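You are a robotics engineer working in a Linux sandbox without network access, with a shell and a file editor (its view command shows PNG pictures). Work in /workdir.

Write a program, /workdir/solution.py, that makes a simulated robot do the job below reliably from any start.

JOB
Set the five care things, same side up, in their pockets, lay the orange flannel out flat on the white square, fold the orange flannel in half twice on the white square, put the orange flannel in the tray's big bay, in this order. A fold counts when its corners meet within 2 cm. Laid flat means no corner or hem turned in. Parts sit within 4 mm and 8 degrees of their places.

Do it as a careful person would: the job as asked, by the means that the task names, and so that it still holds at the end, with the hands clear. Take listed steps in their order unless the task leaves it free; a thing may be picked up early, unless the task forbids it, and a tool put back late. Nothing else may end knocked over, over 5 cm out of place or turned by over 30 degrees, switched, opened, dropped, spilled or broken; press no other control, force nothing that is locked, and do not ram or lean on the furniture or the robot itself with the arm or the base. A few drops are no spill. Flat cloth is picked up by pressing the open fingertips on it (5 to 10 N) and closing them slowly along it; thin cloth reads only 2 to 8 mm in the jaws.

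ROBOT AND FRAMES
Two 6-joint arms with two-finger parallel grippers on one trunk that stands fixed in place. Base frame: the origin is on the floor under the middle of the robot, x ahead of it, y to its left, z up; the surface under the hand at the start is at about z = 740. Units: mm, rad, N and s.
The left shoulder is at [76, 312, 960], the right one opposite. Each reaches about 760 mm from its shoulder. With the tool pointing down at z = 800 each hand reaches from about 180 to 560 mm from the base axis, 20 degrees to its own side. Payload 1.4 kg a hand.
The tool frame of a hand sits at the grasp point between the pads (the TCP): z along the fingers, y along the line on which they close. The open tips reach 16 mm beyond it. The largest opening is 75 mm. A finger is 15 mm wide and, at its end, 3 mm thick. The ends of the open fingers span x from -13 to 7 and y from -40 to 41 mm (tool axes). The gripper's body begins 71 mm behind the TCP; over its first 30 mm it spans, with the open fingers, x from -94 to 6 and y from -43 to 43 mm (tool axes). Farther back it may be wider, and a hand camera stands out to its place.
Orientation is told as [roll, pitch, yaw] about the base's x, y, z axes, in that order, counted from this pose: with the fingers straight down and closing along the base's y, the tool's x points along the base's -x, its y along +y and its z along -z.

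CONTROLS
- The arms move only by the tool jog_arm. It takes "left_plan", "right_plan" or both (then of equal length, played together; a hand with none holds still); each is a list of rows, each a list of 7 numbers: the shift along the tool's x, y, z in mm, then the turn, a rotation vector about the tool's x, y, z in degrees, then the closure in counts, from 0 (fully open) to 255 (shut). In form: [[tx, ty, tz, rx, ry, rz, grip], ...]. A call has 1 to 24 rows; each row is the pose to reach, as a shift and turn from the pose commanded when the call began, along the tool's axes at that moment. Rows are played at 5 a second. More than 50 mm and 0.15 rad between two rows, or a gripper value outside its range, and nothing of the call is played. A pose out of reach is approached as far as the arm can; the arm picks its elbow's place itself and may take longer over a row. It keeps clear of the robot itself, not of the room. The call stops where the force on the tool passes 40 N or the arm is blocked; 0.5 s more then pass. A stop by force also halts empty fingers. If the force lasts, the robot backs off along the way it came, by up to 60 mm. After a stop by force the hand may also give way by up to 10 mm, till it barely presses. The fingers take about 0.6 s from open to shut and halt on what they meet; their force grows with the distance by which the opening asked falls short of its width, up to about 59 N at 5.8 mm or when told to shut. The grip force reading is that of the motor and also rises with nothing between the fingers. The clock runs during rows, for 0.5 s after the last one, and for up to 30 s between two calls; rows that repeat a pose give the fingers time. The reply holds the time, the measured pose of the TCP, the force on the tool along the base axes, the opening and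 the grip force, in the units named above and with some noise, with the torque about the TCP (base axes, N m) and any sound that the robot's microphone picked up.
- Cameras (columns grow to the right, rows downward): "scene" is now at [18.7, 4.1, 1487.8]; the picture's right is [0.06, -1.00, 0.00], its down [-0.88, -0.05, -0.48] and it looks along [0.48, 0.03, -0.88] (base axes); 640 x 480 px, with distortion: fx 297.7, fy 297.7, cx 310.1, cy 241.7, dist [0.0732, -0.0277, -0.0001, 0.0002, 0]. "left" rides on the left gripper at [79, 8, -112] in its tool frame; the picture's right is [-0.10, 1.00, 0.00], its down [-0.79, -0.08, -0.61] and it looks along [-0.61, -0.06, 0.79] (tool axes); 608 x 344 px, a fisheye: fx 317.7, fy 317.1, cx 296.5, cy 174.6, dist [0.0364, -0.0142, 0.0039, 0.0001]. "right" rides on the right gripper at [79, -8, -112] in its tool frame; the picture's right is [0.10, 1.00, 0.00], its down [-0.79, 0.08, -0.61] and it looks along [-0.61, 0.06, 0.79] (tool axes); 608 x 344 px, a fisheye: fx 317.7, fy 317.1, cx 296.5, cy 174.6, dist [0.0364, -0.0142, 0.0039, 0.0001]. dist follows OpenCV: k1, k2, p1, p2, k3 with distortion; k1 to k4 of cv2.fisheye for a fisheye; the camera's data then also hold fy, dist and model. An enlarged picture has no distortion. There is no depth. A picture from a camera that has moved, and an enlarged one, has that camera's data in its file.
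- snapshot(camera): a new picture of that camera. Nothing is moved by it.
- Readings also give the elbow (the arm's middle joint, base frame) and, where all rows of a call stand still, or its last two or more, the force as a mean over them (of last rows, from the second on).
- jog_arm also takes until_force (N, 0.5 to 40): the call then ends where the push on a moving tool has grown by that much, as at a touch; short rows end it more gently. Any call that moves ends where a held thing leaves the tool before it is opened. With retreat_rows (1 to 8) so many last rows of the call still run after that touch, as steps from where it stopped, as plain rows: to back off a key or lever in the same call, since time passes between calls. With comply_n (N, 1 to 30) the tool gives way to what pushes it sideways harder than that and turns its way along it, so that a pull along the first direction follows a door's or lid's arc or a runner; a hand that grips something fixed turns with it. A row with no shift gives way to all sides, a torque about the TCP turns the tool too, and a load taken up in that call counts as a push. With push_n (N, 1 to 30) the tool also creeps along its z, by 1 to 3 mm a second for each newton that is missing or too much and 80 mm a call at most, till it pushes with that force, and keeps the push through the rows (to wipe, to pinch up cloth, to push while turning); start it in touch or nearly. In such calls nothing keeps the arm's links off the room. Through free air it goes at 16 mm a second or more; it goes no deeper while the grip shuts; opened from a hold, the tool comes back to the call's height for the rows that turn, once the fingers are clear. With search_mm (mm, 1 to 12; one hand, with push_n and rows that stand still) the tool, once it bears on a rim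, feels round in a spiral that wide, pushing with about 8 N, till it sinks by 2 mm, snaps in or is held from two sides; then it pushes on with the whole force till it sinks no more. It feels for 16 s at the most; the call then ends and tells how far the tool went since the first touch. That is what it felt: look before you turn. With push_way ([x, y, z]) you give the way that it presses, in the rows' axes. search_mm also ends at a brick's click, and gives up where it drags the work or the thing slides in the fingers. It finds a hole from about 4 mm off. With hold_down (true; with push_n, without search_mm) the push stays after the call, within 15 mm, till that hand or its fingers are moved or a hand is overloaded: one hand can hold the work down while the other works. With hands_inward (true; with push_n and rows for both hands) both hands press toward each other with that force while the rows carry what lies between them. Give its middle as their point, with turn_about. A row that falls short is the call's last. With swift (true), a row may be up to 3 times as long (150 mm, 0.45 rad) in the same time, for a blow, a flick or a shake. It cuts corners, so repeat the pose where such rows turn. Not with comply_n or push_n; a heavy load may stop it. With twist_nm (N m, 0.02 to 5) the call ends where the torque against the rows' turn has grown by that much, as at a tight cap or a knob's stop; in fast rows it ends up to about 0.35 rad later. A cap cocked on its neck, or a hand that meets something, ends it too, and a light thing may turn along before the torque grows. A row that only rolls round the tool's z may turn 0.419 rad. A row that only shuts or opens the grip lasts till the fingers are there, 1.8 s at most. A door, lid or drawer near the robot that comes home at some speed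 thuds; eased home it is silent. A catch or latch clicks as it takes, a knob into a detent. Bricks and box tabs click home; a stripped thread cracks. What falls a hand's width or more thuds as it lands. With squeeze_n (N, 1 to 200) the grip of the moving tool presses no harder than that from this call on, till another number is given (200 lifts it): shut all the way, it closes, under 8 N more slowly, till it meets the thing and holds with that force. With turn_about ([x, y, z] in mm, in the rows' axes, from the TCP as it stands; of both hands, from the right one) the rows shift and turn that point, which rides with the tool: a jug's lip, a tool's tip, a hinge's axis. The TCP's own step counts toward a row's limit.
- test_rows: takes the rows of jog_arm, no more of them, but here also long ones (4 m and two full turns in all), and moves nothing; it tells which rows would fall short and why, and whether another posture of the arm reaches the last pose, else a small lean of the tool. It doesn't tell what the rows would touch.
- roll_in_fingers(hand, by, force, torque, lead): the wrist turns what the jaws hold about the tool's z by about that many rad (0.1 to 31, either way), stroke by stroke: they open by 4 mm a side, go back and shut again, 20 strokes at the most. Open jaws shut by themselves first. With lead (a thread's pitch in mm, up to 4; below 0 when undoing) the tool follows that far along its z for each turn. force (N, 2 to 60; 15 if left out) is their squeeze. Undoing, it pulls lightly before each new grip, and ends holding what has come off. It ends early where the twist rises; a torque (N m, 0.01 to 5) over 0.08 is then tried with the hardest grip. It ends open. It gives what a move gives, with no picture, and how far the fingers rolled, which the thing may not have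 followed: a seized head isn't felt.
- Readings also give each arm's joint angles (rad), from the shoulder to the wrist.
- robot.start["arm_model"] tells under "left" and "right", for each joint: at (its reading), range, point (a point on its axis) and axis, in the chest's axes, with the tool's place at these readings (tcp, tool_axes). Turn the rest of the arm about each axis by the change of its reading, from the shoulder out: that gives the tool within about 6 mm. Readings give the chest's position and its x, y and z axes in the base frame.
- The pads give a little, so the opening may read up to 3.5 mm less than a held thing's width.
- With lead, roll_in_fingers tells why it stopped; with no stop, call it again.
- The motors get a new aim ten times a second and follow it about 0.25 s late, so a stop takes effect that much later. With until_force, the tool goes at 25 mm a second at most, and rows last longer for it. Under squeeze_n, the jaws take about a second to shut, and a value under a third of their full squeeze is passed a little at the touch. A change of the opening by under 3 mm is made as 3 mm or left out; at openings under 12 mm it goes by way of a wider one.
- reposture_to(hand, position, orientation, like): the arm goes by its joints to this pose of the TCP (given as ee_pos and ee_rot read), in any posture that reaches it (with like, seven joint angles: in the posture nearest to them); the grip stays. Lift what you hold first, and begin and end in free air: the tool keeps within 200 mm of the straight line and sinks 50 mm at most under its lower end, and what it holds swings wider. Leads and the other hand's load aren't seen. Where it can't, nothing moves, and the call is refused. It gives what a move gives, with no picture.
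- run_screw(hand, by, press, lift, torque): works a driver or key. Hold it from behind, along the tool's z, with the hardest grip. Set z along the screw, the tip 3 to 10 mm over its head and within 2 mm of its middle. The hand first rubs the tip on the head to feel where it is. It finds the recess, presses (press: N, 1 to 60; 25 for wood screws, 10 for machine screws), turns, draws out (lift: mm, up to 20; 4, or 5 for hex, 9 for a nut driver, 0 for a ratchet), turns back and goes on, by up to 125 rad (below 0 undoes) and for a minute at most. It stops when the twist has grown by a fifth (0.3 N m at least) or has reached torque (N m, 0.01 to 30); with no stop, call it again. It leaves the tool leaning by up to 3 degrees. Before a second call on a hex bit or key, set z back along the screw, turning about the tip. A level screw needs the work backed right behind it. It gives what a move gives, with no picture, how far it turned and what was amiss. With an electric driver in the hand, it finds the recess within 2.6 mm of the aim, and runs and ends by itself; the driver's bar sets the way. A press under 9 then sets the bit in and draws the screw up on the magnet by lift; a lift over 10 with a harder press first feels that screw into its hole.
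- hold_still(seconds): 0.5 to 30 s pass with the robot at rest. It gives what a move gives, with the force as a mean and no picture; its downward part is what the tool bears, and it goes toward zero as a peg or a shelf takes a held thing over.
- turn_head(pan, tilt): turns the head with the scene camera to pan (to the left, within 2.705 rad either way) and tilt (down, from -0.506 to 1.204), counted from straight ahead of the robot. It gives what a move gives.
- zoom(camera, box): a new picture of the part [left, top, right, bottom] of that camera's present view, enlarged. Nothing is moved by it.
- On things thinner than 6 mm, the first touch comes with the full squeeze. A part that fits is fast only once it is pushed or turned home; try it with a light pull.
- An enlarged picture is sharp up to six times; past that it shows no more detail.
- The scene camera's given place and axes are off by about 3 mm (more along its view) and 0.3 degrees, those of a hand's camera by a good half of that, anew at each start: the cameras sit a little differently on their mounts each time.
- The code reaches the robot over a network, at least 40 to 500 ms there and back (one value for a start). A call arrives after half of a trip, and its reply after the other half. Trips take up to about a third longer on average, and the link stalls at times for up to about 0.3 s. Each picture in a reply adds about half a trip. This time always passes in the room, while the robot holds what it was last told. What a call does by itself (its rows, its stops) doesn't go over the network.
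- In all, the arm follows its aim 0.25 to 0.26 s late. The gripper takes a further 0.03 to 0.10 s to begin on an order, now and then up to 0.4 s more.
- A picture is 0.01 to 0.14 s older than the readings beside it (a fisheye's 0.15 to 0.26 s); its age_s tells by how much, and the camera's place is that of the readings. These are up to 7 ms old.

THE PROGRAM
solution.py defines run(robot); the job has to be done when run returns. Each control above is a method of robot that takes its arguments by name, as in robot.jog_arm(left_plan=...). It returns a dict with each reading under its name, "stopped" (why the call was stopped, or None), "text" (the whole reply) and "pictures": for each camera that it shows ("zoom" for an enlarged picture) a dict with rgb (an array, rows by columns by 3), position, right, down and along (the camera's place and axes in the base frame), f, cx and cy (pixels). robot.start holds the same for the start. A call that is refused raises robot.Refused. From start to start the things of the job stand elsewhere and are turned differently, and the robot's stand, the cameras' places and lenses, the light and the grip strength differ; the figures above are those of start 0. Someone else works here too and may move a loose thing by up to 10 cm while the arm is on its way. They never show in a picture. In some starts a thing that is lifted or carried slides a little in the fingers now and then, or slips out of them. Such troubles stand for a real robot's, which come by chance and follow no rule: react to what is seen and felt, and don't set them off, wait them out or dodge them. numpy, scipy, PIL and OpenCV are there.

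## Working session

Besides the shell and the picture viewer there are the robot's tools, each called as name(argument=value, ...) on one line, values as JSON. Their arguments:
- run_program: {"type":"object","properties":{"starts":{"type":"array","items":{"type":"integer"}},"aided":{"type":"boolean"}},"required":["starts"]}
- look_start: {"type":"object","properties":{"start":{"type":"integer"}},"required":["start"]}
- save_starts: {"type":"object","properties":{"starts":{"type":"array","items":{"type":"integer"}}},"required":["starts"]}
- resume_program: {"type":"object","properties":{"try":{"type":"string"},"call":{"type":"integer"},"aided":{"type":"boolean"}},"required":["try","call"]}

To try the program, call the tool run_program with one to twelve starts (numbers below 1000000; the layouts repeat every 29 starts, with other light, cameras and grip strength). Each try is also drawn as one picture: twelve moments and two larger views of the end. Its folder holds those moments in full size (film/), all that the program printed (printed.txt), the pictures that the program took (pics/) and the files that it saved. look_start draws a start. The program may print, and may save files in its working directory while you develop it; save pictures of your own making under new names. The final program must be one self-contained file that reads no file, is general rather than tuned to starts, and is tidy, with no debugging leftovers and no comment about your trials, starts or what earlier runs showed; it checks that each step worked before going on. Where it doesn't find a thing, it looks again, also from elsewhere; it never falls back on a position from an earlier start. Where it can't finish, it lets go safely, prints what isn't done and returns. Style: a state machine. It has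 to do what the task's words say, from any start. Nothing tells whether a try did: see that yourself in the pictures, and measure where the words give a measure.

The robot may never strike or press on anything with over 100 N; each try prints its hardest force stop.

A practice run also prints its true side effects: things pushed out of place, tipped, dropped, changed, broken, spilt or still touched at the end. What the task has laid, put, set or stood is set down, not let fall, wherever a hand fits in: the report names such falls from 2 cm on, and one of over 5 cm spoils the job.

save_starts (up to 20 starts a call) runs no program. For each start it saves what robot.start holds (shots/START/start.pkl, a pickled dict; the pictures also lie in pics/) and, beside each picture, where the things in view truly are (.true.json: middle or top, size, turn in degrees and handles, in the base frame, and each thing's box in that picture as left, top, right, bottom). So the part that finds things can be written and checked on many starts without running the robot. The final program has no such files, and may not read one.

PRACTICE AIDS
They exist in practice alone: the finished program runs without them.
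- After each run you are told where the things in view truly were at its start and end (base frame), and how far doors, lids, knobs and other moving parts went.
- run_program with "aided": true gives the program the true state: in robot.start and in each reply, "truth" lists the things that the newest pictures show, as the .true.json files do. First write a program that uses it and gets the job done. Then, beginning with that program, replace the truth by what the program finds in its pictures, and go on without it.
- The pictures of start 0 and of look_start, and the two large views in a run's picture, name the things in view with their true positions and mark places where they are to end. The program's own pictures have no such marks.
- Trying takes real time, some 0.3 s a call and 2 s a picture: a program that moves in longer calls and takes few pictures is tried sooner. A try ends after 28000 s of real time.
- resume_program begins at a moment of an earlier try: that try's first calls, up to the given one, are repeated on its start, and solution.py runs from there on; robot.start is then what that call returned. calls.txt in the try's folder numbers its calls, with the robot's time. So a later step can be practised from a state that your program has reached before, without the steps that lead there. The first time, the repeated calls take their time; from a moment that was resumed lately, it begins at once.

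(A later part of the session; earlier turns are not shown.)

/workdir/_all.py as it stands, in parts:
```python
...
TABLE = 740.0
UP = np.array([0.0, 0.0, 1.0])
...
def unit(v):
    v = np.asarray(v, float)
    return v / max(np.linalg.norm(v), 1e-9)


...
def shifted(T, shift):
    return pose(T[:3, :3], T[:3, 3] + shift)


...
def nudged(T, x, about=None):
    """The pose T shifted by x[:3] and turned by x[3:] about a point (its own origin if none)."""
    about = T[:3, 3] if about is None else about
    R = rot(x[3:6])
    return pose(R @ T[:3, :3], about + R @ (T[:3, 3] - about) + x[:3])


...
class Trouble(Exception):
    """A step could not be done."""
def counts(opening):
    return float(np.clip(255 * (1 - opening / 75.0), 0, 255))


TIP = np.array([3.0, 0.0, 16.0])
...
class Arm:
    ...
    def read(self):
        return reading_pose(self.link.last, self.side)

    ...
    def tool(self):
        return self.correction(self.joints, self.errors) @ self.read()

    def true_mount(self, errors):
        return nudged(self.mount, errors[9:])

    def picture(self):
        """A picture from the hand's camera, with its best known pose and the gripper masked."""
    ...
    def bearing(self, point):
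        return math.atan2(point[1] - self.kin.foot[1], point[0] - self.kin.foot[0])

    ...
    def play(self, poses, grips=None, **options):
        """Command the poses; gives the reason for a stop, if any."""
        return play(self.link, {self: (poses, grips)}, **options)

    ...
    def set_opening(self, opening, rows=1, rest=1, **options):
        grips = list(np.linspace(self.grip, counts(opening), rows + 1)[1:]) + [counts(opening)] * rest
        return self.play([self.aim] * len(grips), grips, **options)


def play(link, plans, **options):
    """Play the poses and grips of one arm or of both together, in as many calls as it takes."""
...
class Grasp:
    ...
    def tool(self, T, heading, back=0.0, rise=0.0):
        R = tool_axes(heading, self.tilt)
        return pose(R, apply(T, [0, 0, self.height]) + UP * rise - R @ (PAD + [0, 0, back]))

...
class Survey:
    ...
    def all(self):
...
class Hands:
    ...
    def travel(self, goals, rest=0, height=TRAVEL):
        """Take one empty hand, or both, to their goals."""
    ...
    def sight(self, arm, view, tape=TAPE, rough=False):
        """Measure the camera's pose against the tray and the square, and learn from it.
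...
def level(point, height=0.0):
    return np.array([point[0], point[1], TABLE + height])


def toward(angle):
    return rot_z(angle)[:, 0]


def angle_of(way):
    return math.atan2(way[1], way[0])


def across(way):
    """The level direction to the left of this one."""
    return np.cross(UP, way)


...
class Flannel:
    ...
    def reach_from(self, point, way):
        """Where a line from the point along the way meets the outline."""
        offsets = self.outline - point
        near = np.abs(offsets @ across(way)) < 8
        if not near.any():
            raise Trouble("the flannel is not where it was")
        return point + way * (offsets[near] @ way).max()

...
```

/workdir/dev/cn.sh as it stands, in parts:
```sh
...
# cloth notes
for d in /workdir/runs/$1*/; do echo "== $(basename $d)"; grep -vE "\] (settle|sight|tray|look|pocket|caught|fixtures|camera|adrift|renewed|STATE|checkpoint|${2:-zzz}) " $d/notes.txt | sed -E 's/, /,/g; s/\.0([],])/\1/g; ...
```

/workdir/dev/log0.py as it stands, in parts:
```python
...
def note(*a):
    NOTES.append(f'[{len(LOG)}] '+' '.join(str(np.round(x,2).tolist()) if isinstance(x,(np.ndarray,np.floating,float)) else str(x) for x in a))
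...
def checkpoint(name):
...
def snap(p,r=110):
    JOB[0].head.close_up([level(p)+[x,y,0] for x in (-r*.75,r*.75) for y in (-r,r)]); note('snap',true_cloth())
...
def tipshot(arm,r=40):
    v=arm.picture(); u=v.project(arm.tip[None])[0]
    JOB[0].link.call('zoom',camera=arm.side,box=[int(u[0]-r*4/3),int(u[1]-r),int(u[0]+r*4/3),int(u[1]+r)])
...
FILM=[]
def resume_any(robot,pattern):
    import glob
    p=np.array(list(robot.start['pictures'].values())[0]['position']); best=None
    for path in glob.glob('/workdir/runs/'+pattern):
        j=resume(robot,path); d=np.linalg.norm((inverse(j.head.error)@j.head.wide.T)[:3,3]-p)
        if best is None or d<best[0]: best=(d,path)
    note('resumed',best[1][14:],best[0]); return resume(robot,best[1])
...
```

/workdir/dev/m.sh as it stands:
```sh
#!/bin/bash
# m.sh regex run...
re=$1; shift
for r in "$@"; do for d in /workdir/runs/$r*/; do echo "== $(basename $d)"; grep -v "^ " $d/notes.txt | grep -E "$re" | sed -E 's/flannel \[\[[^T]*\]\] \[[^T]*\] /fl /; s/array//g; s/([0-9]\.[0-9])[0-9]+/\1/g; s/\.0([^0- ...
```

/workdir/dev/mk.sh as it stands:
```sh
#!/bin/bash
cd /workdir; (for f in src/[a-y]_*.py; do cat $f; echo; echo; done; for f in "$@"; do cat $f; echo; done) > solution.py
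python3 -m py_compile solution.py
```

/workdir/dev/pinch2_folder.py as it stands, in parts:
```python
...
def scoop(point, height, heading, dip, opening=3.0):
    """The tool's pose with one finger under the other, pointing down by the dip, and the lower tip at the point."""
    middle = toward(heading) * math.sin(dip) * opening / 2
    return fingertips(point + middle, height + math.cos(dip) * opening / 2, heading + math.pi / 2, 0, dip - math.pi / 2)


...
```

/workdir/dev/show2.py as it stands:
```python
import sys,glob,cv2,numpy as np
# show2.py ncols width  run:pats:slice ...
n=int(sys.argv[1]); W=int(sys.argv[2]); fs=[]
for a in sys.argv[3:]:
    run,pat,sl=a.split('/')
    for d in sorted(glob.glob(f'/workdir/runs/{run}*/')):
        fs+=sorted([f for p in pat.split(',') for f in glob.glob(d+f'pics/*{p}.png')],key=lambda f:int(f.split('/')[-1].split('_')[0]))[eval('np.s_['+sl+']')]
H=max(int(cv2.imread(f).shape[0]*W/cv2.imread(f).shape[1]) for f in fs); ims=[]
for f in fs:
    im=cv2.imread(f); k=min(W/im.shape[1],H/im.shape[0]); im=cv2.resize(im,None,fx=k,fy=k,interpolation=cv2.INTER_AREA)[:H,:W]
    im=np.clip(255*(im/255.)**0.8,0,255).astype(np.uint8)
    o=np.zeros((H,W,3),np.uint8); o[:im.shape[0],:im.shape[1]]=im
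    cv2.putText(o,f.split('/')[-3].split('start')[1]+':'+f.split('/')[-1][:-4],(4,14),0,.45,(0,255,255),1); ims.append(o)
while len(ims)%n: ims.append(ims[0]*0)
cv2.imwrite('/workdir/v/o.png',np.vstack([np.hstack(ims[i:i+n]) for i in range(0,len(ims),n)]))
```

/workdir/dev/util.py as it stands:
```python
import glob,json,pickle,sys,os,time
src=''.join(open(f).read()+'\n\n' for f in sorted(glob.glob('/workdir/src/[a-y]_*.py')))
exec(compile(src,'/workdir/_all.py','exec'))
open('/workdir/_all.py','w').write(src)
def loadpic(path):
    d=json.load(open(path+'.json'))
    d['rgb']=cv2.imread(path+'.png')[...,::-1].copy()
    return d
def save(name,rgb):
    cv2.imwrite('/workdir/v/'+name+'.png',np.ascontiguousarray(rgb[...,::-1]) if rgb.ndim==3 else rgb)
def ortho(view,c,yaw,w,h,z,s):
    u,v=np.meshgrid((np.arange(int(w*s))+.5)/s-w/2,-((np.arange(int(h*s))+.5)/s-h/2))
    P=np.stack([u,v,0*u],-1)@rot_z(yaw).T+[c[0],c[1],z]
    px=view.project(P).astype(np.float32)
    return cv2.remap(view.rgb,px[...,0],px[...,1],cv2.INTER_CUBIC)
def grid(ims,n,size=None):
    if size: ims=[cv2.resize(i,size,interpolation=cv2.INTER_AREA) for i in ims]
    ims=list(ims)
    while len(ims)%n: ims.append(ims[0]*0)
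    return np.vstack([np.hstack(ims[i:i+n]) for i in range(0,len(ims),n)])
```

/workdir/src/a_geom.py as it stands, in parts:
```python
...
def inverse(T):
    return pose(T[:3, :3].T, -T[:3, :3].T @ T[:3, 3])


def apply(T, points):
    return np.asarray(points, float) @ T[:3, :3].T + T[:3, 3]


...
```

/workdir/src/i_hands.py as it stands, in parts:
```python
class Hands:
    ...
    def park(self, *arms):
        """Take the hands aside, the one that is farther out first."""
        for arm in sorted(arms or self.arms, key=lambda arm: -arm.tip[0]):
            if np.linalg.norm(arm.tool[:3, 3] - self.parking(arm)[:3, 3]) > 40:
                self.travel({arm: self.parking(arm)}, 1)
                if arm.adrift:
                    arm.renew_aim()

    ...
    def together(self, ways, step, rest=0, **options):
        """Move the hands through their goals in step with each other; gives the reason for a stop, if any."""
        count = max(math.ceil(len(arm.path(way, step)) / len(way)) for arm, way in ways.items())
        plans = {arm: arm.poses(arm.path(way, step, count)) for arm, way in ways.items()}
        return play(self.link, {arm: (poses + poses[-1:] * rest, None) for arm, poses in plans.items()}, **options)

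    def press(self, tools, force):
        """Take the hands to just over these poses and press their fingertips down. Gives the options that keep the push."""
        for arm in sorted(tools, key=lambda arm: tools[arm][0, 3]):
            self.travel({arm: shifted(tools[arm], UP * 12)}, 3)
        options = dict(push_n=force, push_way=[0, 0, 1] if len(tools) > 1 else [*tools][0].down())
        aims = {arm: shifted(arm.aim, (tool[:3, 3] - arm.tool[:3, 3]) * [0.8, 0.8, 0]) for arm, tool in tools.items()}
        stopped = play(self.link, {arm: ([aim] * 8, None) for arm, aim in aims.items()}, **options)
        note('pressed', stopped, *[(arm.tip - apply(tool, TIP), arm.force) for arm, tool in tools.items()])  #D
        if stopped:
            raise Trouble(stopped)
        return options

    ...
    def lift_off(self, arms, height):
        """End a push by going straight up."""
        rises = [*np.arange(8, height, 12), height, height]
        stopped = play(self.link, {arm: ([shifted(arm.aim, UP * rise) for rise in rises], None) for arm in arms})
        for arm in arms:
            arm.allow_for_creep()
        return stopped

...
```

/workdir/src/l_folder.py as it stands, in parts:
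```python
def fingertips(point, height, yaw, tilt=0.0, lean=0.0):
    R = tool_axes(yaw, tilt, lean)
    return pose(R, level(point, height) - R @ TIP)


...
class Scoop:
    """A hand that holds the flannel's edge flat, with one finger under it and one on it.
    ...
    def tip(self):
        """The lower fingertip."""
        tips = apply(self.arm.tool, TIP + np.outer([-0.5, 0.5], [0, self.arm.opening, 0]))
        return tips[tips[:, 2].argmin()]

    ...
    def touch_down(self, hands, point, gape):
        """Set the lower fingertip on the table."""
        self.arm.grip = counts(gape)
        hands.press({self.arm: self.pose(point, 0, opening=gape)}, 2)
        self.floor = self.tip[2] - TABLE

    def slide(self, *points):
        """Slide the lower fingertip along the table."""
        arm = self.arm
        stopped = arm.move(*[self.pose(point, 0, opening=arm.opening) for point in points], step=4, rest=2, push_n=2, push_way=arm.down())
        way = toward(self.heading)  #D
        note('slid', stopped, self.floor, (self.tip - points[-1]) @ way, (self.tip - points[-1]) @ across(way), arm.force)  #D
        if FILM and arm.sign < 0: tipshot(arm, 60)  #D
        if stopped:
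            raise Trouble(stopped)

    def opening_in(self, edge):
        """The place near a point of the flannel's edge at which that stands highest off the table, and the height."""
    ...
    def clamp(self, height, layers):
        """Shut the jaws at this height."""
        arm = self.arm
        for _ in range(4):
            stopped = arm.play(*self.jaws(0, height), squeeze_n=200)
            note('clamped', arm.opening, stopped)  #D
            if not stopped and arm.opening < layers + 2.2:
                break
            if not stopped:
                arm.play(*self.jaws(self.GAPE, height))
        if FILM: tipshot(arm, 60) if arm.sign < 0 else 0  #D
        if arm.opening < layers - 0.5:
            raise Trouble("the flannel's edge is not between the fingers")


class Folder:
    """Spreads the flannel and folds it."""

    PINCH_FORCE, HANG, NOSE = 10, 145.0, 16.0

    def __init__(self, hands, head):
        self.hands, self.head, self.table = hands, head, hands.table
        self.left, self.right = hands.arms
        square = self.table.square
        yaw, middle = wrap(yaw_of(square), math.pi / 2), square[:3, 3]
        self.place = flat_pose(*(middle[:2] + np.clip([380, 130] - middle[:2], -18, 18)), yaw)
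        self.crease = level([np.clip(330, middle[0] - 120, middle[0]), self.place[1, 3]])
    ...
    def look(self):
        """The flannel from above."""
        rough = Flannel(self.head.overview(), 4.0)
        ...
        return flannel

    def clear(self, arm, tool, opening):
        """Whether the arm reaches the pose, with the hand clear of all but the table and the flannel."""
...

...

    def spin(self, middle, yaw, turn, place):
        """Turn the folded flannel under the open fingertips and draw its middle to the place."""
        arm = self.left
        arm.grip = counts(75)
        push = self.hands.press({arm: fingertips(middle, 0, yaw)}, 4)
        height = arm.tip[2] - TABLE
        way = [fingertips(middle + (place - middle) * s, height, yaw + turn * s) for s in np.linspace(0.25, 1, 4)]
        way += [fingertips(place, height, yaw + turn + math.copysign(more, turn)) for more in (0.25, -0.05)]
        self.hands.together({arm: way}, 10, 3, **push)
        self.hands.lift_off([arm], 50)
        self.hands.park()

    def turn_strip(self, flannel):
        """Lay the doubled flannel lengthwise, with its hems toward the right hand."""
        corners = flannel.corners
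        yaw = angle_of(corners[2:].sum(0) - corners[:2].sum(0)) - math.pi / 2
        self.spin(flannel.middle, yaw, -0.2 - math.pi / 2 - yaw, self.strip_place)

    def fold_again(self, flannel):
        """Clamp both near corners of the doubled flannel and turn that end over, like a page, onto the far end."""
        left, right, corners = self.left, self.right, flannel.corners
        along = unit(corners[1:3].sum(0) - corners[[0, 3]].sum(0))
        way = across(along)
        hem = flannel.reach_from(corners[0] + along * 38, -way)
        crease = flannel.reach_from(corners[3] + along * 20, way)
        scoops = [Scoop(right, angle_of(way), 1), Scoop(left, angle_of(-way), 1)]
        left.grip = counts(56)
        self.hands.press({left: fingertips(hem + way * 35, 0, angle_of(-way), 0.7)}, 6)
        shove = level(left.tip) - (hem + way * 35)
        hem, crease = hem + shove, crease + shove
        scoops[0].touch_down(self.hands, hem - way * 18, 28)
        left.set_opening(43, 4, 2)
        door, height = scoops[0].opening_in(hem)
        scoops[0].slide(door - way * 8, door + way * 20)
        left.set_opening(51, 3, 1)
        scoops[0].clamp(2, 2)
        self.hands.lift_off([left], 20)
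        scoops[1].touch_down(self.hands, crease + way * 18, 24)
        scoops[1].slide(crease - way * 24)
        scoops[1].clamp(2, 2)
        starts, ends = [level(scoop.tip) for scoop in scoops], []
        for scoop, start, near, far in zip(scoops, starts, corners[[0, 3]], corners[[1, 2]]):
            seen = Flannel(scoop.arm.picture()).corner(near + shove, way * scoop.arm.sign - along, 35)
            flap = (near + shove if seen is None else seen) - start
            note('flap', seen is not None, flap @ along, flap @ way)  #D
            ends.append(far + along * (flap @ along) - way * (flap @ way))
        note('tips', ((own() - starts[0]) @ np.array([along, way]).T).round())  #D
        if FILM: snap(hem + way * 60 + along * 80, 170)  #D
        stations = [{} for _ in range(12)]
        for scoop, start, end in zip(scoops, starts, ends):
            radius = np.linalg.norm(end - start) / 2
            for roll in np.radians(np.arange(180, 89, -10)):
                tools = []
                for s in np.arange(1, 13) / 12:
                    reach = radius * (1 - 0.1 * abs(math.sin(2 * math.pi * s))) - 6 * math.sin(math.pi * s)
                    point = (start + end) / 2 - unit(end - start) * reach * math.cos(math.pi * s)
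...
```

View /workdir/v/o.png

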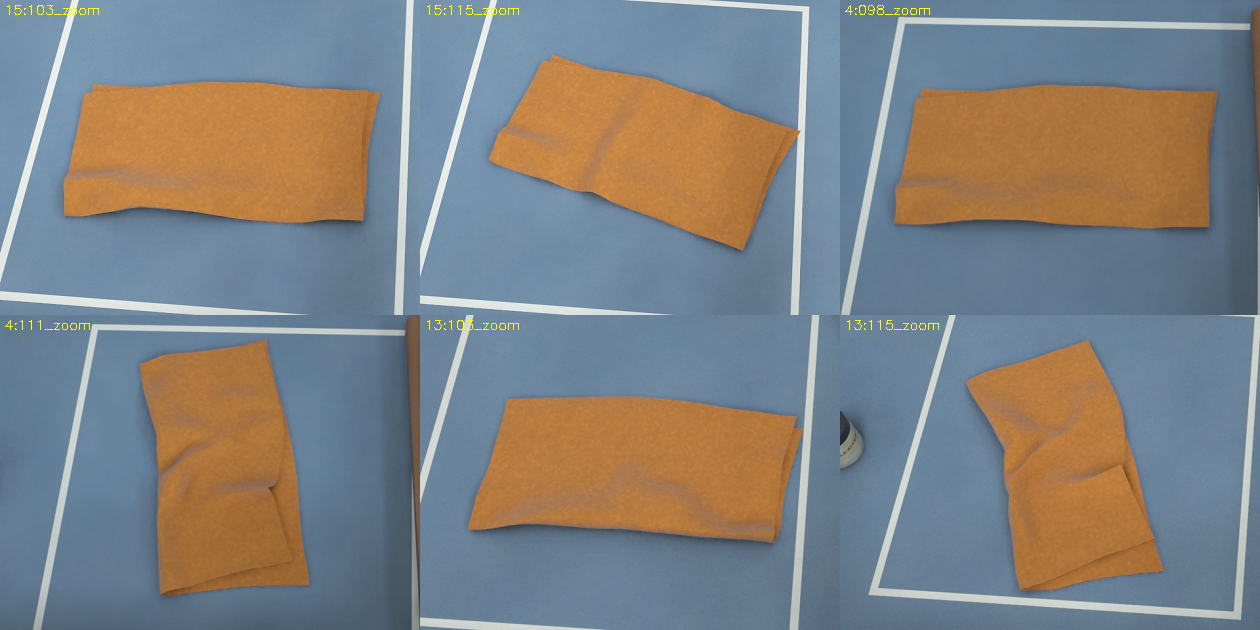

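```bash
cd /workdir && for s in 13 15 4 6; do grep -A3 "checkpoint f1" runs/074_start$s/notes.txt | sed -E 's/flannel \[\[[^T]*\]\] \[[^T]*\] /fl /' | cut -c1-170; done; cat dev/data.py | head -40; sed -n 80,92p runs/095_start15/calls.txt | cut -c1-200
```

```text
[78] checkpoint f1 78
[80] pressed None (array([-0.5278002 , -0.44183449,  3.47544842]), array([-0.92,  0.38,  1.04]))
[87] fl 179 TRUE1 gaps [-2, 4] [-4, -1] at [[249.0, 104.0, 741.0], [507.0, 111.0, 741.0]]
[87] checkpoint turned 87
[78] checkpoint f1 78
[80] pressed None (array([-0.30640633,  0.15760517,  0.374581  ]), array([-0.64,  0.21,  0.77]))
[87] fl 179 TRUE1 gaps [1, -2] [-2, -7] at [[251.0, 66.0, 741.0], [508.0, 94.0, 741.0]]
[87] checkpoint turned 87
[82] checkpoint f1 82
[84] pressed None (array([-0.8209127 , -0.00121002,  1.06994143]), array([-0.65,  0.22,  0.96]))
[91] fl 178 TRUE1 gaps [-5, 3] [-4, 0] at [[240.0, 72.0, 742.0], [495.0, 73.0, 741.0]]
[91] checkpoint turned 91
[79] checkpoint f1 79
[81] pressed None (array([-0.19033125, -0.5508916 ,  1.1944396 ]), array([-0.73,  0.53,  0.95]))
[88] fl 179 TRUE1 gaps [-7, 2] [-5, -1] at [[240.0, 105.0, 741.0], [495.0, 99.0, 741.0]]
[88] checkpoint turned 88
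exec(open('/workdir/dev/util.py').read())
def shot(n):
    st=pickle.load(open(f'/workdir/shots/{n}/start.pkl','rb'))
    t=json.load(open(glob.glob(f'/workdir/shots/{n}/pics/*scene.true.json')[0]))['things']
    return st,t
def tr(t,key): return [x for x in t if key in x['name'] and 'goal' not in x['name'] and ('bay' not in x['name'] or key=='bay')]
def runlog(run):
    d=glob.glob(f'/workdir/runs/{run}/')[0]
    st,LOG,extra=pickle.load(open(d+'log.pkl','rb'))
    fs=sorted(glob.glob(d+'pics/*.png'),key=lambda f:int(os.path.basename(f).split('_')[0]))
    fs=[f for f in fs if not os.path.basename(f).startswith('000_')]
    out=[];k=0;last=st
    for name,args,rec in LOG:
        if 'left_ee_pos' in rec: last=rec
        for c,p in (rec.get('pictures') or {}).items():
            p=dict(p); p['rgb']=cv2.imread(fs[k])[...,::-1].copy(); k+=1
            out.append(dict(cam=c,args=args,pic=p,truth=rec.get('truth'),last=last,file=fs[k-1]))
    return st,out
KEY={'tin':TIN,'jar':JAR,'brush':BRUSH,'eraser':ERASER}
class FakeRobot:
    def __init__(s,st): s.start=st
def true_table(t):
    x=tr(t,'tray')[0]; tb=Table(flat_pose(*x['centre'][:2],math.radians(x['yaw'])),flat_pose(*tr(t,'square')[0]['top'][:2],0))
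    for k,kind in KEY.items():
        for x in tr(t,k): tb.things.append(Thing(kind,flat_pose(*x['centre'][:2],math.radians(x['yaw']))))
    c=np.array(tr(t,'orange')[0]['own_corners'],np.float32)[:,:2]; (cx,cy),(w,h),a=cv2.minAreaRect(c.copy())
    tb.cloth=(flat_pose(cx,cy,math.radians(a)),(w+6,h+6,18))
    return tb
def fake_arms(st):
    link=Link(FakeRobot(st)); return [Arm(link,'left'),Arm(link,'right')]
class Replay:
    """a link that hands out the pictures of a run"""
    def __init__(s,pics): s.pics=list(pics)
    def call(s,name,**k):
        p=s.pics.pop(0); return {'pictures':{p['cam']:p['pic']}}
def note(*a): print(*[np.round(x,2) if isinstance(x,(float,np.ndarray)) else x for x in a])
def draw(v,edges,im=None,c=(255,0,0)):
    im=v.rgb.copy() if im is None else im
    for p in v.project(edges.points): cv2.circle(im,(int(p[0]*8),int(p[1]*8)),6,c,-1,cv2.LINE_AA,3)
    return im
80 188.3 s snapshot
81 188.8 s zoom
82 194.4 s jog_arm
83 196.8 s jog_arm
84 202.6 s jog_arm
85 208.2 s jog_arm
86 210.8 s jog_arm
87 212.9 s jog_arm
88 218.4 s jog_arm
89 219.4 s reposture_to
90 219.7 s snapshot
91 220.1 s zoom
92 226.0 s jog_arm
```

```bash
cd /workdir && cat > dev/calls.py <<'E'
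import pickle,sys,glob,numpy as np
np.set_printoptions(suppress=True,linewidth=200)
run,a,b=sys.argv[1],int(sys.argv[2]),int(sys.argv[3]); sides=sys.argv[4:] or ['left']
st,LOG,_=pickle.load(open(glob.glob(f'/workdir/runs/{run}/')[0]+'log.pkl','rb'))
for i,(n,k,r) in list(enumerate(LOG,1))[a-1:b]:
    if 'left_ee_pos' not in r: print(i,n); continue
    for s in sides:
        print(i,n,s[0],len(k.get(s+'_plan',[])),{x:y for x,y in k.items() if 'plan' not in x and x in('push_n','until_force')},np.round(r[s+'_ee_pos']),np.degrees(r[s+'_ee_rot']).round(),np.round(r[s+'_contact_force']),r[s+'_opening'],r['stopped'] or '')
E
python3 dev/calls.py 095_start15 82 87; python3 dev/calls.py 095_start4 80 86;  python3 dev/calls.py 074_start15 79 84
```

```text
82 jog_arm l 23 {} [376. 126. 776.] [-2.  1.  3.] [-0. -0.  1.] 74.5 
83 jog_arm l 8 {'push_n': 4} [376. 125. 763.] [-2.  1.  3.] [-0.  0. -0.] 74.5 
84 jog_arm l 24 {'push_n': 4} [365. 155. 759.] [ -4.   2. -64.] [-1. -0.  5.] 74.5 
85 jog_arm l 24 {'push_n': 4} [378. 164. 756.] [  -1.   -1. -112.] [-0.  2.  3.] 74.5 
86 jog_arm l 9 {'push_n': 4} [379. 159. 756.] [  -1.   -1. -105.] [-2.  0.  5.] 74.5 
87 jog_arm l 6 {} [378. 160. 803.] [  -1.   -2. -104.] [ 2. -0. -1.] 74.5 
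80 jog_arm l 23 {} [380. 135. 773.] [ 2. -1.  1.] [ 0. -0.  1.] 74.8 
81 jog_arm l 8 {'push_n': 4} [380. 135. 759.] [ 2. -1.  1.] [-1. -0.  1.] 74.8 
82 jog_arm l 24 {'push_n': 4} [363. 159. 761.] [  2.   5. -74.] [-1. -0.  5.] 74.8 
83 jog_arm l 24 {'push_n': 4} [367. 158. 761.] [   1.    3. -105.] [ 1. -2.  6.] 74.8 
84 jog_arm l 3 {'push_n': 4} [367. 158. 761.] [   1.    3. -105.] [ 1. -1.  4.] 74.8 
85 jog_arm l 6 {} [368. 155. 808.] [   1.    3. -105.] [ 1. -1. -0.] 74.8 
86 jog_arm l 24 {} [238. 560. 955.] [ 3.  1. 28.] [-0.  1. -1.] 74.8 
79 jog_arm l 23 {} [379. 128. 776.] [-2.  1.  3.] [-0.  0.  1.] 75.1 
80 jog_arm l 8 {'push_n': 4} [380. 127. 763.] [-2.  1.  3.] [-1. -0.  1.] 75.1 
81 jog_arm l 24 {'push_n': 4} [374. 131. 758.] [ -2.   1. -61.] [ 2. -0.  6.] 75.1 
82 jog_arm l 15 {'push_n': 4} [376. 132. 757.] [ -2.   0. -95.] [0. 1. 5.] 75.1 
83 jog_arm l 6 {} [378. 126. 803.] [ -1.  -2. -95.] [-0. -0. -2.] 75.1 
84 jog_arm l 21 {} [231. 562. 958.] [-2. -1. 34.] [ 0.  1. -0.] 75.1 
```

```bash
cd /workdir && cp src/l_folder.py dev/spin_folder.py && python3 - <<'E'
p='src/l_folder.py'; s=open(p).read()
a=s.index('    def spin(self'); b=s.index("        starts, ends = [level(scoop.tip)")
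s=s[:a]+'''    def turn_strip(self, flannel):
        """Draw both ends of the doubled flannel round till it lies lengthwise, with its hems toward the left hand."""
        ends = np.array([flannel.corners[:2].mean(0), flannel.corners[2:].mean(0)])
        first, radius = angle_of(ends[0] - ends[1]), np.linalg.norm(ends[0] - ends[1]) / 2 - 24
        ways = {}
        for arm in self.hands.arms:
            shares = np.linspace(0, 1, 6)
            angles = first + (self.SLANT - first) * shares
            points = [flannel.middle + (self.strip_place - flannel.middle) * s - toward(angle) * arm.sign * (radius + 2 * s)
                      for s, angle in zip(shares, angles)]
            yaws = arm.bearing(points[2]) + (angles - angles[2]) * 0.8
            tilt = next((tilt for tilt in np.arange(0, 0.8, 0.05) if all(
                self.clear(arm, fingertips(point, height, yaw, tilt), 5) for point, yaw in zip(points, yaws) for height in (0, 50))), None)
            if tilt is None:
                raise Trouble("the flannel is out of reach")
            arm.grip, ways[arm] = counts(5), [fingertips(point, 0, yaw, tilt) for point, yaw in zip(points, yaws)]
            note('turn', arm.side, tilt, points[0], points[-1])  #D
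        push = self.hands.press({arm: way[0] for arm, way in ways.items()}, 5, rows=12)
        self.hands.together({arm: [shifted(tool, UP * (arm.tip[2] - TABLE)) for tool in way[1:]] for arm, way in ways.items()}, 8, 3, **push)
        self.hands.lift_off(ways, 55)
        self.hands.park()

    def fold_again(self, flannel):
        """Clamp both near corners of the doubled flannel and turn that end over, like a page, onto the far end."""
        left, right, corners = self.left, self.right, flannel.corners
        along = unit(corners[1:3].sum(0) - corners[[0, 3]].sum(0))
        way = across(along)
        hem = flannel.reach_from(corners[3] + along * 38, way)
        crease = flannel.reach_from(corners[0] + along * 20, -way)
        scoops = [Scoop(right, angle_of(way), 1), Scoop(left, angle_of(-way), 1)]
        right.grip = counts(56)
        self.hands.press({right: fingertips(hem - way * 35, 0, angle_of(way), 0.7)}, 6)
        shove = level(right.tip) - (hem - way * 35)
        hem, crease = hem + shove, crease + shove
        scoops[1].touch_down(self.hands, hem + way * 18, 28)
        right.set_opening(43, 4, 2)
        door, height = scoops[1].opening_in(hem)
        scoops[1].slide(door + way * 8, door - way * 20)
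        right.set_opening(51, 3, 1)
        scoops[1].clamp(2, 2)
        self.hands.lift_off([right], 20)
        scoops[0].touch_down(self.hands, crease - way * 18, 24)
        scoops[0].slide(crease + way * 24)
        scoops[0].clamp(2, 2)
'''+s[b:]
s=s.replace("snap(hem + way * 60","snap(hem - way * 60").replace("if FILM and arm.sign < 0: tipshot","if FILM and arm.sign > 0: tipshot").replace("tipshot(arm, 60) if arm.sign < 0","tipshot(arm, 60) if arm.sign > 0")
s=s.replace("PINCH_FORCE, HANG, NOSE = 10, 145.0, 16.0","PINCH_FORCE, HANG, SLANT = 10, 145.0, -0.28")
open(p,'w').write(s)
p='src/i_hands.py'; s=open(p).read()
s=s.replace("def press(self, tools, force):","def press(self, tools, force, rows=8):").replace("([aim] * 8, None)","([aim] * rows, None)")
open(p,'w').write(s)
E
cat > dev/c2.py <<'E'
@guarded
def run(robot):
    j=resume_any(robot,'095_*/ck_f1.pkl'); f=j.folder
    f.turn_strip(f.look()); fl=f.look(); checkpoint('turned'); FILM.append(1); f.fold_again(fl); f.look(); checkpoint('f2')
E
dev/mk.sh dev/log0.py src/z_main.py dev/c2.py
```

```text
(no output)
```

resume_program(try="095_start15", call=81, aided=true)

```text
start 15: the program ran to its end; ended at 261 s after 32 calls; force stops 0; side effects: flannel is still touched; picture: runs/096_start15/film.png
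truly, at the start (base frame, mm): wooden care tray middle [622.0, -261.0, 751.0], turned 1.0 degrees; small wax tin middle [664.0, 293.0, 753.0], turned 147.0 degrees; crepe eraser middle [370.0, -285.0, 754.0], turned 175.0 degrees; small wax tin middle [589.0, -452.0, 753.0], turned -141.0 degrees; cream jar middle [394.0, 445.0, 764.0], turned 52.0 degrees; welt brush middle [529.0, 436.0, 758.0], turned -124.0 degrees; orange flannel middle [541.0, 135.0, 749.0], its own corners [[448.0, 49.0, 741.0], [583.0, -20.0, 743.0], [638.0, 222.0, 741.0], [496.0, 286.0, 741.0]], 57% lying open; white square top [397.0, 130.0, 740.0], turned -90.0 degrees; tray's big bay top [556.0, -262.0, 745.0], turned 1.0 degrees
truly, at the end (base frame, mm): wooden care tray middle [622.0, -261.0, 751.0], turned 1.0 degrees; small wax tin middle [664.0, 293.0, 753.0], turned 147.0 degrees; crepe eraser middle [370.0, -285.0, 754.0], turned 175.0 degrees; small wax tin middle [589.0, -452.0, 753.0], turned -141.0 degrees; cream jar middle [394.0, 445.0, 764.0], turned 52.0 degrees; welt brush middle [538.0, 442.0, 758.0], turned -126.0 degrees; orange flannel middle [380.0, 163.0, 743.0], its own corners [[530.0, 161.0, 741.0], [520.0, 167.0, 743.0], [289.0, 266.0, 741.0], [301.0, 273.0, 741.0]], 54% lying open; white square top [397.0, 130.0, 740.0], turned -90.0 degrees; tray's big bay top [556.0, -262.0, 745.0], turned 1.0 degrees
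EXC
```

```bash
cd /workdir && dev/m.sh '.' 096; python3 dev/show2.py 4 320 096_start15/zoom/0:
```

```text
== 096_start15
[0] resumed 095_start15/ck_f1.pkl 0.0
[2] fl 174 TRUE1 gaps [0,11] [-11,5] at [[441,-8,741],[430,254,741]]
[2] turn left 0 [370.3,231.6,740] [280.8,191.7,740]
[2] turn right 0.6 [380.6,26.9,740] [481.6,134,740]
[6] pressed (([-1.9,-0.8,-4.9]),([-0.1,-0.6,4.1])) (([4.4,1.4,8.5]),([-2.5,-1.9,4.5]))
[16] fl 176 TRUE1 gaps [-11,7] [-11,-8] at [[531,163,741],[287,260,741]]
[16] checkpoint turned 16
[19] pressed (([ 2,6,14]),([-1.3,-3.3,6.6]))
[21] pressed (([-0.4,-0.9,-6]),([-1.2,-0.3,1.8 ]))
[23] opening 16 3 [-1.5,-1.5,-0.5,0,0,1,1.5,1.5,2,2.5,2.5,2.5,3,3,3,3.5,3.5,3.5,3.5]
[26] slid -5.8 0.4 -3.5 [2.9,4.6,2.5]
[30] clamped 0
[32] Traceback (most recent call last):
<run_path>.Trouble: the flannel's edge is not between the fingers
```

View /workdir/v/o.png

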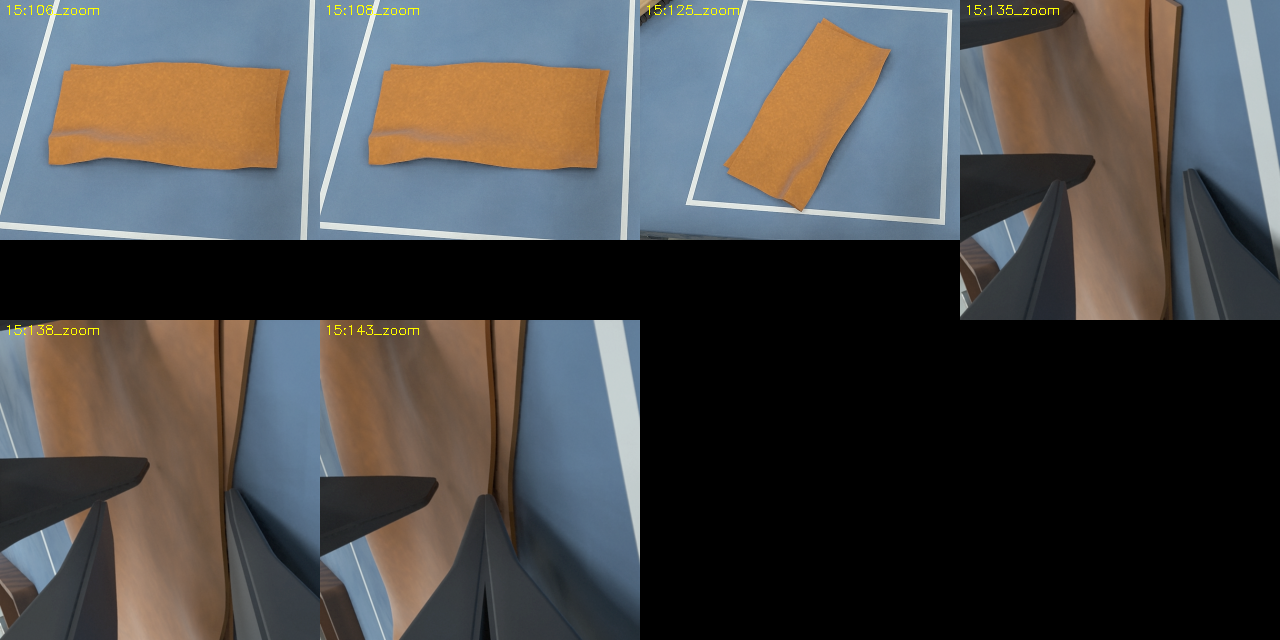

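```bash
cd /workdir && sed -i 's/angle_of(way), 0.7)}, 6)/angle_of(way), 0.7)}, 10, 12)/' src/l_folder.py && dev/mk.sh dev/log0.py src/z_main.py dev/c2.py
```

```text
(no output)
```

resume_program(try="095_start15", call=81, aided=true)

```text
start 15: the program ran to its end; ended at 267 s after 34 calls; force stops 0; side effects: flannel is still touched; picture: runs/097_start15/film.png
truly, at the start (base frame, mm): wooden care tray middle [622.0, -261.0, 751.0], turned 1.0 degrees; small wax tin middle [664.0, 293.0, 753.0], turned 147.0 degrees; crepe eraser middle [370.0, -285.0, 754.0], turned 175.0 degrees; small wax tin middle [589.0, -452.0, 753.0], turned -141.0 degrees; cream jar middle [394.0, 445.0, 764.0], turned 52.0 degrees; welt brush middle [529.0, 436.0, 758.0], turned -124.0 degrees; orange flannel middle [541.0, 135.0, 749.0], its own corners [[448.0, 49.0, 741.0], [583.0, -20.0, 743.0], [638.0, 222.0, 741.0], [496.0, 286.0, 741.0]], 57% lying open; white square top [397.0, 130.0, 740.0], turned -90.0 degrees; tray's big bay top [556.0, -262.0, 745.0], turned 1.0 degrees
truly, at the end (base frame, mm): wooden care tray middle [622.0, -261.0, 751.0], turned 1.0 degrees; small wax tin middle [664.0, 293.0, 753.0], turned 147.0 degrees; crepe eraser middle [370.0, -285.0, 754.0], turned 175.0 degrees; small wax tin middle [589.0, -452.0, 753.0], turned -141.0 degrees; cream jar middle [394.0, 445.0, 764.0], turned 52.0 degrees; welt brush middle [542.0, 444.0, 758.0], turned -129.0 degrees; orange flannel middle [378.0, 171.0, 743.0], its own corners [[528.0, 157.0, 741.0], [513.0, 172.0, 743.0], [297.0, 275.0, 743.0], [309.0, 280.0, 741.0]], 52% lying open; white square top [397.0, 130.0, 740.0], turned -90.0 degrees; tray's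 big bay top [556.0, -262.0, 745.0], turned 1.0 degrees
EXC
```

resume_program(try="095_start4", call=79, aided=true)

```text
start 4: the program ran to its end; ended at 237 s after 34 calls; force stops 0; side effects: flannel is still touched; picture: runs/098_start4/film.png
truly, at the start (base frame, mm): wooden care tray middle [354.0, -139.0, 751.0], turned 3.0 degrees; small wax tin middle [333.0, 392.0, 753.0], turned 168.0 degrees; crepe eraser middle [528.0, -440.0, 754.0], turned -10.0 degrees; small wax tin middle [594.0, -219.0, 753.0], turned 47.0 degrees; cream jar middle [470.0, 468.0, 764.0], turned 61.0 degrees; welt brush middle [637.0, 397.0, 758.0], turned 140.0 degrees; orange flannel middle [491.0, 135.0, 749.0], its own corners [[398.0, 49.0, 741.0], [533.0, -20.0, 743.0], [588.0, 222.0, 741.0], [446.0, 286.0, 741.0]], 57% lying open; white square top [347.0, 130.0, 740.0], turned -90.0 degrees; tray's big bay top [288.0, -142.0, 745.0], turned 3.0 degrees
truly, at the end (base frame, mm): wooden care tray middle [354.0, -139.0, 751.0], turned 3.0 degrees; small wax tin middle [333.0, 392.0, 753.0], turned 168.0 degrees; crepe eraser middle [528.0, -440.0, 754.0], turned -10.0 degrees; small wax tin middle [594.0, -219.0, 753.0], turned 47.0 degrees; cream jar middle [474.0, 477.0, 764.0], turned 60.0 degrees; welt brush middle [637.0, 397.0, 758.0], turned 140.0 degrees; orange flannel middle [368.0, 175.0, 743.0], its own corners [[513.0, 177.0, 741.0], [506.0, 181.0, 743.0], [272.0, 265.0, 743.0], [287.0, 266.0, 741.0]], 51% lying open; white square top [347.0, 130.0, 740.0], turned -90.0 degrees
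EXC
```

```bash
cd /workdir && dev/m.sh '.' 097 098; python3 dev/show2.py 4 320 097_start15/zoom/3: 098_start4/zoom/3:
```

```text
== 097_start15
[0] resumed 095_start15/ck_f1.pkl 0.0
[2] fl 174 TRUE1 gaps [0,11] [-11,5] at [[441,-8,741],[430,254,741]]
[2] turn left 0 [370,231,740] [281.1,191.7,740]
[2] turn right 0.6 [380.6,26.9,740] [481.3,134.1,740]
[6] pressed (([-1.5,-0.4,-4.6]),([-0.2,-0.4,3.6])) (([4.8,1.9 ,8.6]),([-2.1,-1.8,4.5]))
[16] fl 176 TRUE1 gaps [-11,8] [-11,-8] at [[532,160,741],[290,261,741]]
[16] checkpoint turned 16
[19] pressed (([ 4 ,13.3,13.1]),([-1.4,-3.9,9.2]))
[21] pressed (([-1.1,-0.7,-2.8  ]),([-1.4,-0.2,1.3]))
[23] opening 4 2.5 [-3,-2.5,-2,-1,-0.5,0,0.5,1.5,2,2.5,2.5,2.5,2.5,2.5,2.5,3,3,3,3.5]
[26] slid -2.7 0.2 -3.5 [3.2,4.2,2.4]
[30] clamped 1.7
[34] Traceback (most recent call last):
<run_path>.Trouble: a row fell short
== 098_start4
[0] resumed 095_start4/ck_f1.pkl 0.0
[2] fl 176 TRUE1 gaps [-1,3] [-11,4] at [[441,7,741],[438,262,741]]
[2] turn left 0 [376.6,235.8,740] [266.8,184,740]
[2] turn right 0.5 [379.2,31.6,740] [466.9,126.4,740]
[6] pressed (([-1.6,3.1,-1.9]),([-0.2,-0.5,5.6])) (([5.2,1.9,6.1]),([-2.1,-1.6,4.3]))
[16] fl 177 TRUE1 gaps [-5,3] [-10,-10] at [[517,176,741],[276,266,741]]
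[16] checkpoint turned 16
[19] pressed (([ 3.7,14.2,8.3]),([-1.2 ,-3.8 ,8.7]))
[21] pressed (([-1,-1.3,-0.8]),([-0.7,-0.4,2]))
[23] opening -2 3.8 [-1,-0.5,0,0,0.5,1.5,2,3,4,4,3.5,3,2,1.5,1.5,1.5,1.5,1.5,1.5]
[26] slid -1 -0 -4.3 [2.3,2.7,0.8]
[30] clamped 2
[34] Traceback (most recent call last):
<run_path>.Trouble: a row fell short
```

View /workdir/v/o.png

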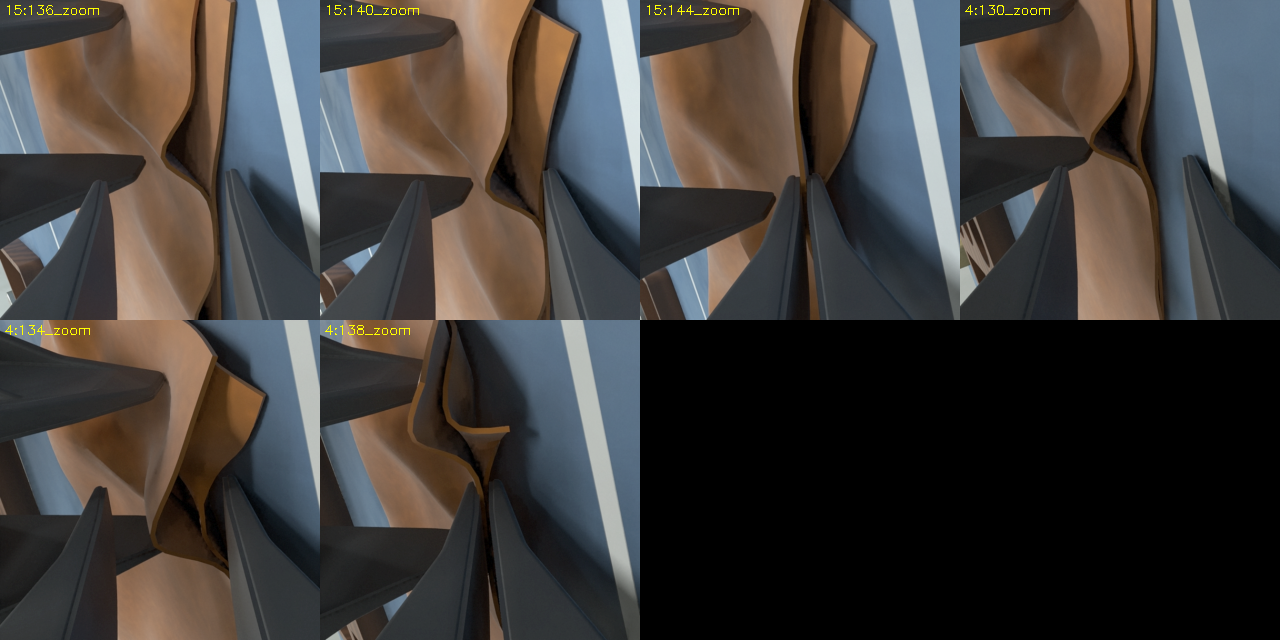

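```bash
cd /workdir && cat > dev/c2.py <<'E'
def roll_of(arm): return round(float(arm.tool[2,1]),4)
@guarded
def run(robot):
    j=resume_any(robot,'09[78]_*/ck_turned.pkl'); f=j.folder; H=j.hands; right,left=H.right,H.left
    fl=f.look(); corners=fl.corners
    along = unit(corners[1:3].sum(0) - corners[[0, 3]].sum(0)); way = across(along)
    hem = fl.reach_from(corners[3] + along * 38, way)
    right.grip = counts(56); T=fingertips(hem - way * 35, 0, angle_of(way), 0.7)
    for h,t in ((90,0.3),(40,0.7),(12,0.7)):
        H.travel({right:fingertips(hem - way * 35, h, angle_of(way), t)},4); a=roll_of(right); H.sight(right,right.picture(),rough=h>50); note('roll',a,roll_of(right))
    H.press({right:T},8,12); a=roll_of(right); v=right.picture(); c=H.sight(right,v); note('roll',a,roll_of(right),c is not None and (c@inverse(right.true_mount(right.errors)))[2,1],H.link.last['right_ft_torque'])
    for r in (0.02,0.04,0.02,0,-0.02,-0.04,-0.02,0):
        if r==0.02 and 'base' not in dir(): base=right.aim; tip=apply(base,TIP)
        right.play([nudged(base,[0,0,0,*(way*r)],tip)]*4); note('r',r,roll_of(right),right.tip[2]-TABLE,np.array(H.link.last['right_ft_torque'])@way,right.force)
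E
dev/mk.sh dev/log0.py src/z_main.py dev/c2.py; grep -n "def nudged" -A8 src/a_geom.py
```

```text
(no output)
```

resume_program(try="097_start15", call=97, aided=true)

```text
start 15: the program ran to its end; ended at 230 s after 2 calls; force stops 0; side effects: none; picture: runs/099_start15/film.png
truly, at the start (base frame, mm): wooden care tray middle [622.0, -261.0, 751.0], turned 1.0 degrees; small wax tin middle [664.0, 293.0, 753.0], turned 147.0 degrees; crepe eraser middle [370.0, -285.0, 754.0], turned 175.0 degrees; small wax tin middle [589.0, -452.0, 753.0], turned -141.0 degrees; cream jar middle [394.0, 445.0, 764.0], turned 52.0 degrees; welt brush middle [529.0, 436.0, 758.0], turned -124.0 degrees; orange flannel middle [541.0, 135.0, 749.0], its own corners [[448.0, 49.0, 741.0], [583.0, -20.0, 743.0], [638.0, 222.0, 741.0], [496.0, 286.0, 741.0]], 57% lying open; white square top [397.0, 130.0, 740.0], turned -90.0 degrees; tray's big bay top [556.0, -262.0, 745.0], turned 1.0 degrees
truly, at the end (base frame, mm): wooden care tray middle [622.0, -261.0, 751.0], turned 1.0 degrees; small wax tin middle [664.0, 293.0, 753.0], turned 147.0 degrees; crepe eraser middle [370.0, -285.0, 754.0], turned 175.0 degrees; small wax tin middle [589.0, -452.0, 753.0], turned -141.0 degrees; cream jar middle [394.0, 445.0, 764.0], turned 52.0 degrees; welt brush middle [529.0, 436.0, 758.0], turned -124.0 degrees; orange flannel middle [380.0, 157.0, 743.0], its own corners [[532.0, 160.0, 741.0], [521.0, 168.0, 743.0], [279.0, 253.0, 742.0], [290.0, 261.0, 741.0]], 53% lying open; white square top [397.0, 130.0, 740.0], turned -90.0 degrees; tray's big bay top [556.0, -262.0, 745.0], turned 1.0 degrees
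EXC
```

```bash
cd /workdir && tail -n +3 runs/099*/notes.txt | cut -c1-200; python3 dev/show2.py 2 600 099_start15/right/0:
```

```text
[2] Traceback (most recent call last):
  File "solution.py", line 2319, in run
    try: body(robot)
         ~~~~^^^^^^^
  File "solution.py", line 2521, in run
    H.travel({right:fingertips(hem - way * 35, h, angle_of(way), t)},4); a=roll_of(right); H.sight(right,right.picture(),rough=h>50); note('roll',a,roll_of(right))
    ~~~~~~~~^^^^^^^^^^^^^^^^^^^^^^^^^^^^^^^^^^^^^^^^^^^^^^^^^^^^^^^^^^^
  File "solution.py", line 1506, in travel
    plans[arm] = (arm.poses(path + arm.path([end], 20, after=path[-1])), None)
                                   ~~~~~~~~^^^^^^^^^^^^^^^^^^^^^^^^^^^
  File "solution.py", line 674, in path
    q1 = self.need_joints(goal)
  File "solution.py", line 715, in need_joints
    raise Trouble(f"the {self.side} hand does not reach {np.round(goal[:3, 3])}")
<run_path>.Trouble: the right hand does not reach [315. 212. 846.]
Traceback (most recent call last):
  File "/workdir/dev/show2.py", line 8, in <module>
    H=max(int(cv2.imread(f).shape[0]*W/cv2.imread(f).shape[1]) for f in fs); ims=[]
ValueError: max() iterable argument is empty
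```

```bash
cd /workdir && sed -i 's/((90,0.3),(40,0.7),(12,0.7))/((90,0.6),(40,0.7),(12,0.7))/' dev/c2.py; dev/mk.sh dev/log0.py src/z_main.py dev/c2.py; grep -n "def nudged" -A8 src/*.py
```

```text
src/c_edges.py:170:def nudged(T, x, about=None):
src/c_edges.py-171-    """The pose T shifted by x[:3] and turned by x[3:] about a point (its own origin if none)."""
src/c_edges.py-172-    about = T[:3, 3] if about is None else about
src/c_edges.py-173-    R = rot(x[3:6])
src/c_edges.py-174-    return pose(R @ T[:3, :3], about + R @ (T[:3, 3] - about) + x[:3])
```

resume_program(try="097_start15", call=97, aided=true)

```text
start 15: the program ran to its end; ended at 265 s after 20 calls; force stops 0; side effects: flannel is still touched; picture: runs/100_start15/film.png
truly, at the start (base frame, mm): wooden care tray middle [622.0, -261.0, 751.0], turned 1.0 degrees; small wax tin middle [664.0, 293.0, 753.0], turned 147.0 degrees; crepe eraser middle [370.0, -285.0, 754.0], turned 175.0 degrees; small wax tin middle [589.0, -452.0, 753.0], turned -141.0 degrees; cream jar middle [394.0, 445.0, 764.0], turned 52.0 degrees; welt brush middle [529.0, 436.0, 758.0], turned -124.0 degrees; orange flannel middle [541.0, 135.0, 749.0], its own corners [[448.0, 49.0, 741.0], [583.0, -20.0, 743.0], [638.0, 222.0, 741.0], [496.0, 286.0, 741.0]], 57% lying open; white square top [397.0, 130.0, 740.0], turned -90.0 degrees; tray's big bay top [556.0, -262.0, 745.0], turned 1.0 degrees
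truly, at the end (base frame, mm): wooden care tray middle [622.0, -261.0, 751.0], turned 1.0 degrees; small wax tin middle [664.0, 293.0, 753.0], turned 147.0 degrees; crepe eraser middle [370.0, -285.0, 754.0], turned 175.0 degrees; small wax tin middle [589.0, -452.0, 753.0], turned -141.0 degrees; cream jar middle [394.0, 445.0, 764.0], turned 52.0 degrees; welt brush middle [529.0, 436.0, 758.0], turned -124.0 degrees; orange flannel middle [381.0, 164.0, 743.0], its own corners [[532.0, 157.0, 741.0], [521.0, 165.0, 743.0], [288.0, 268.0, 742.0], [300.0, 275.0, 741.0]], 53% lying open; white square top [397.0, 130.0, 740.0], turned -90.0 degrees; tray's big bay top [556.0, -262.0, 745.0], turned 1.0 degrees
```

```bash
cd /workdir && tail -n +3 runs/100*/notes.txt | cut -c1-200; python3 dev/show2.py 2 500 100_start15/right/0:
```

```text
[5] sight right [-0.02, -2.08, -9.87] [-1.46, -0.56, 0.22] 1.0 282
[5] roll -0.01 -0.01
[7] sight right [0.92, -0.96, -7.82] [-1.73, -0.54, 0.54] 0.96 255
[7] roll -0.01 -0.01
[9] sight right [2.52, 0.77, -6.88] [-1.88, -0.51, 0.62] 0.92 225
[9] roll -0.01 -0.01
[11] pressed None (array([ 2.66697585, 10.65122229,  5.78986096]), array([-1.87, -3.97,  6.91]))
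[12] sight right [0.28, 3.43, -3.24] [-1.52, -0.44, 1.05] 0.87 218
[12] roll 0.0 0.0 -0.01 [0.08, 0.2, 0.11]
[13] r 0.02 0.02 3.25 0.07 [-2.31, -4.13, 7.37]
[14] r 0.04 0.03 3.28 -0.16 [-2.45, -2.89, 7.06]
[15] r 0.02 0.02 3.28 -0.1 [-1.51, -1.32, 8.2]
[16] r 0 0.02 3.16 0.09 [-1.68, -2.8, 8.51]
[17] r -0.02 0.0 3.11 0.26 [-1.39, -3.84, 8.26]
[18] r -0.04 -0.01 3.93 0.31 [-0.25, -1.93, 9.09]
[19] r -0.02 -0.01 3.73 0.21 [-0.8, -2.42, 7.25]
[20] r 0 0.0 3.69 0.19 [-0.71, -1.46, 6.79]
```

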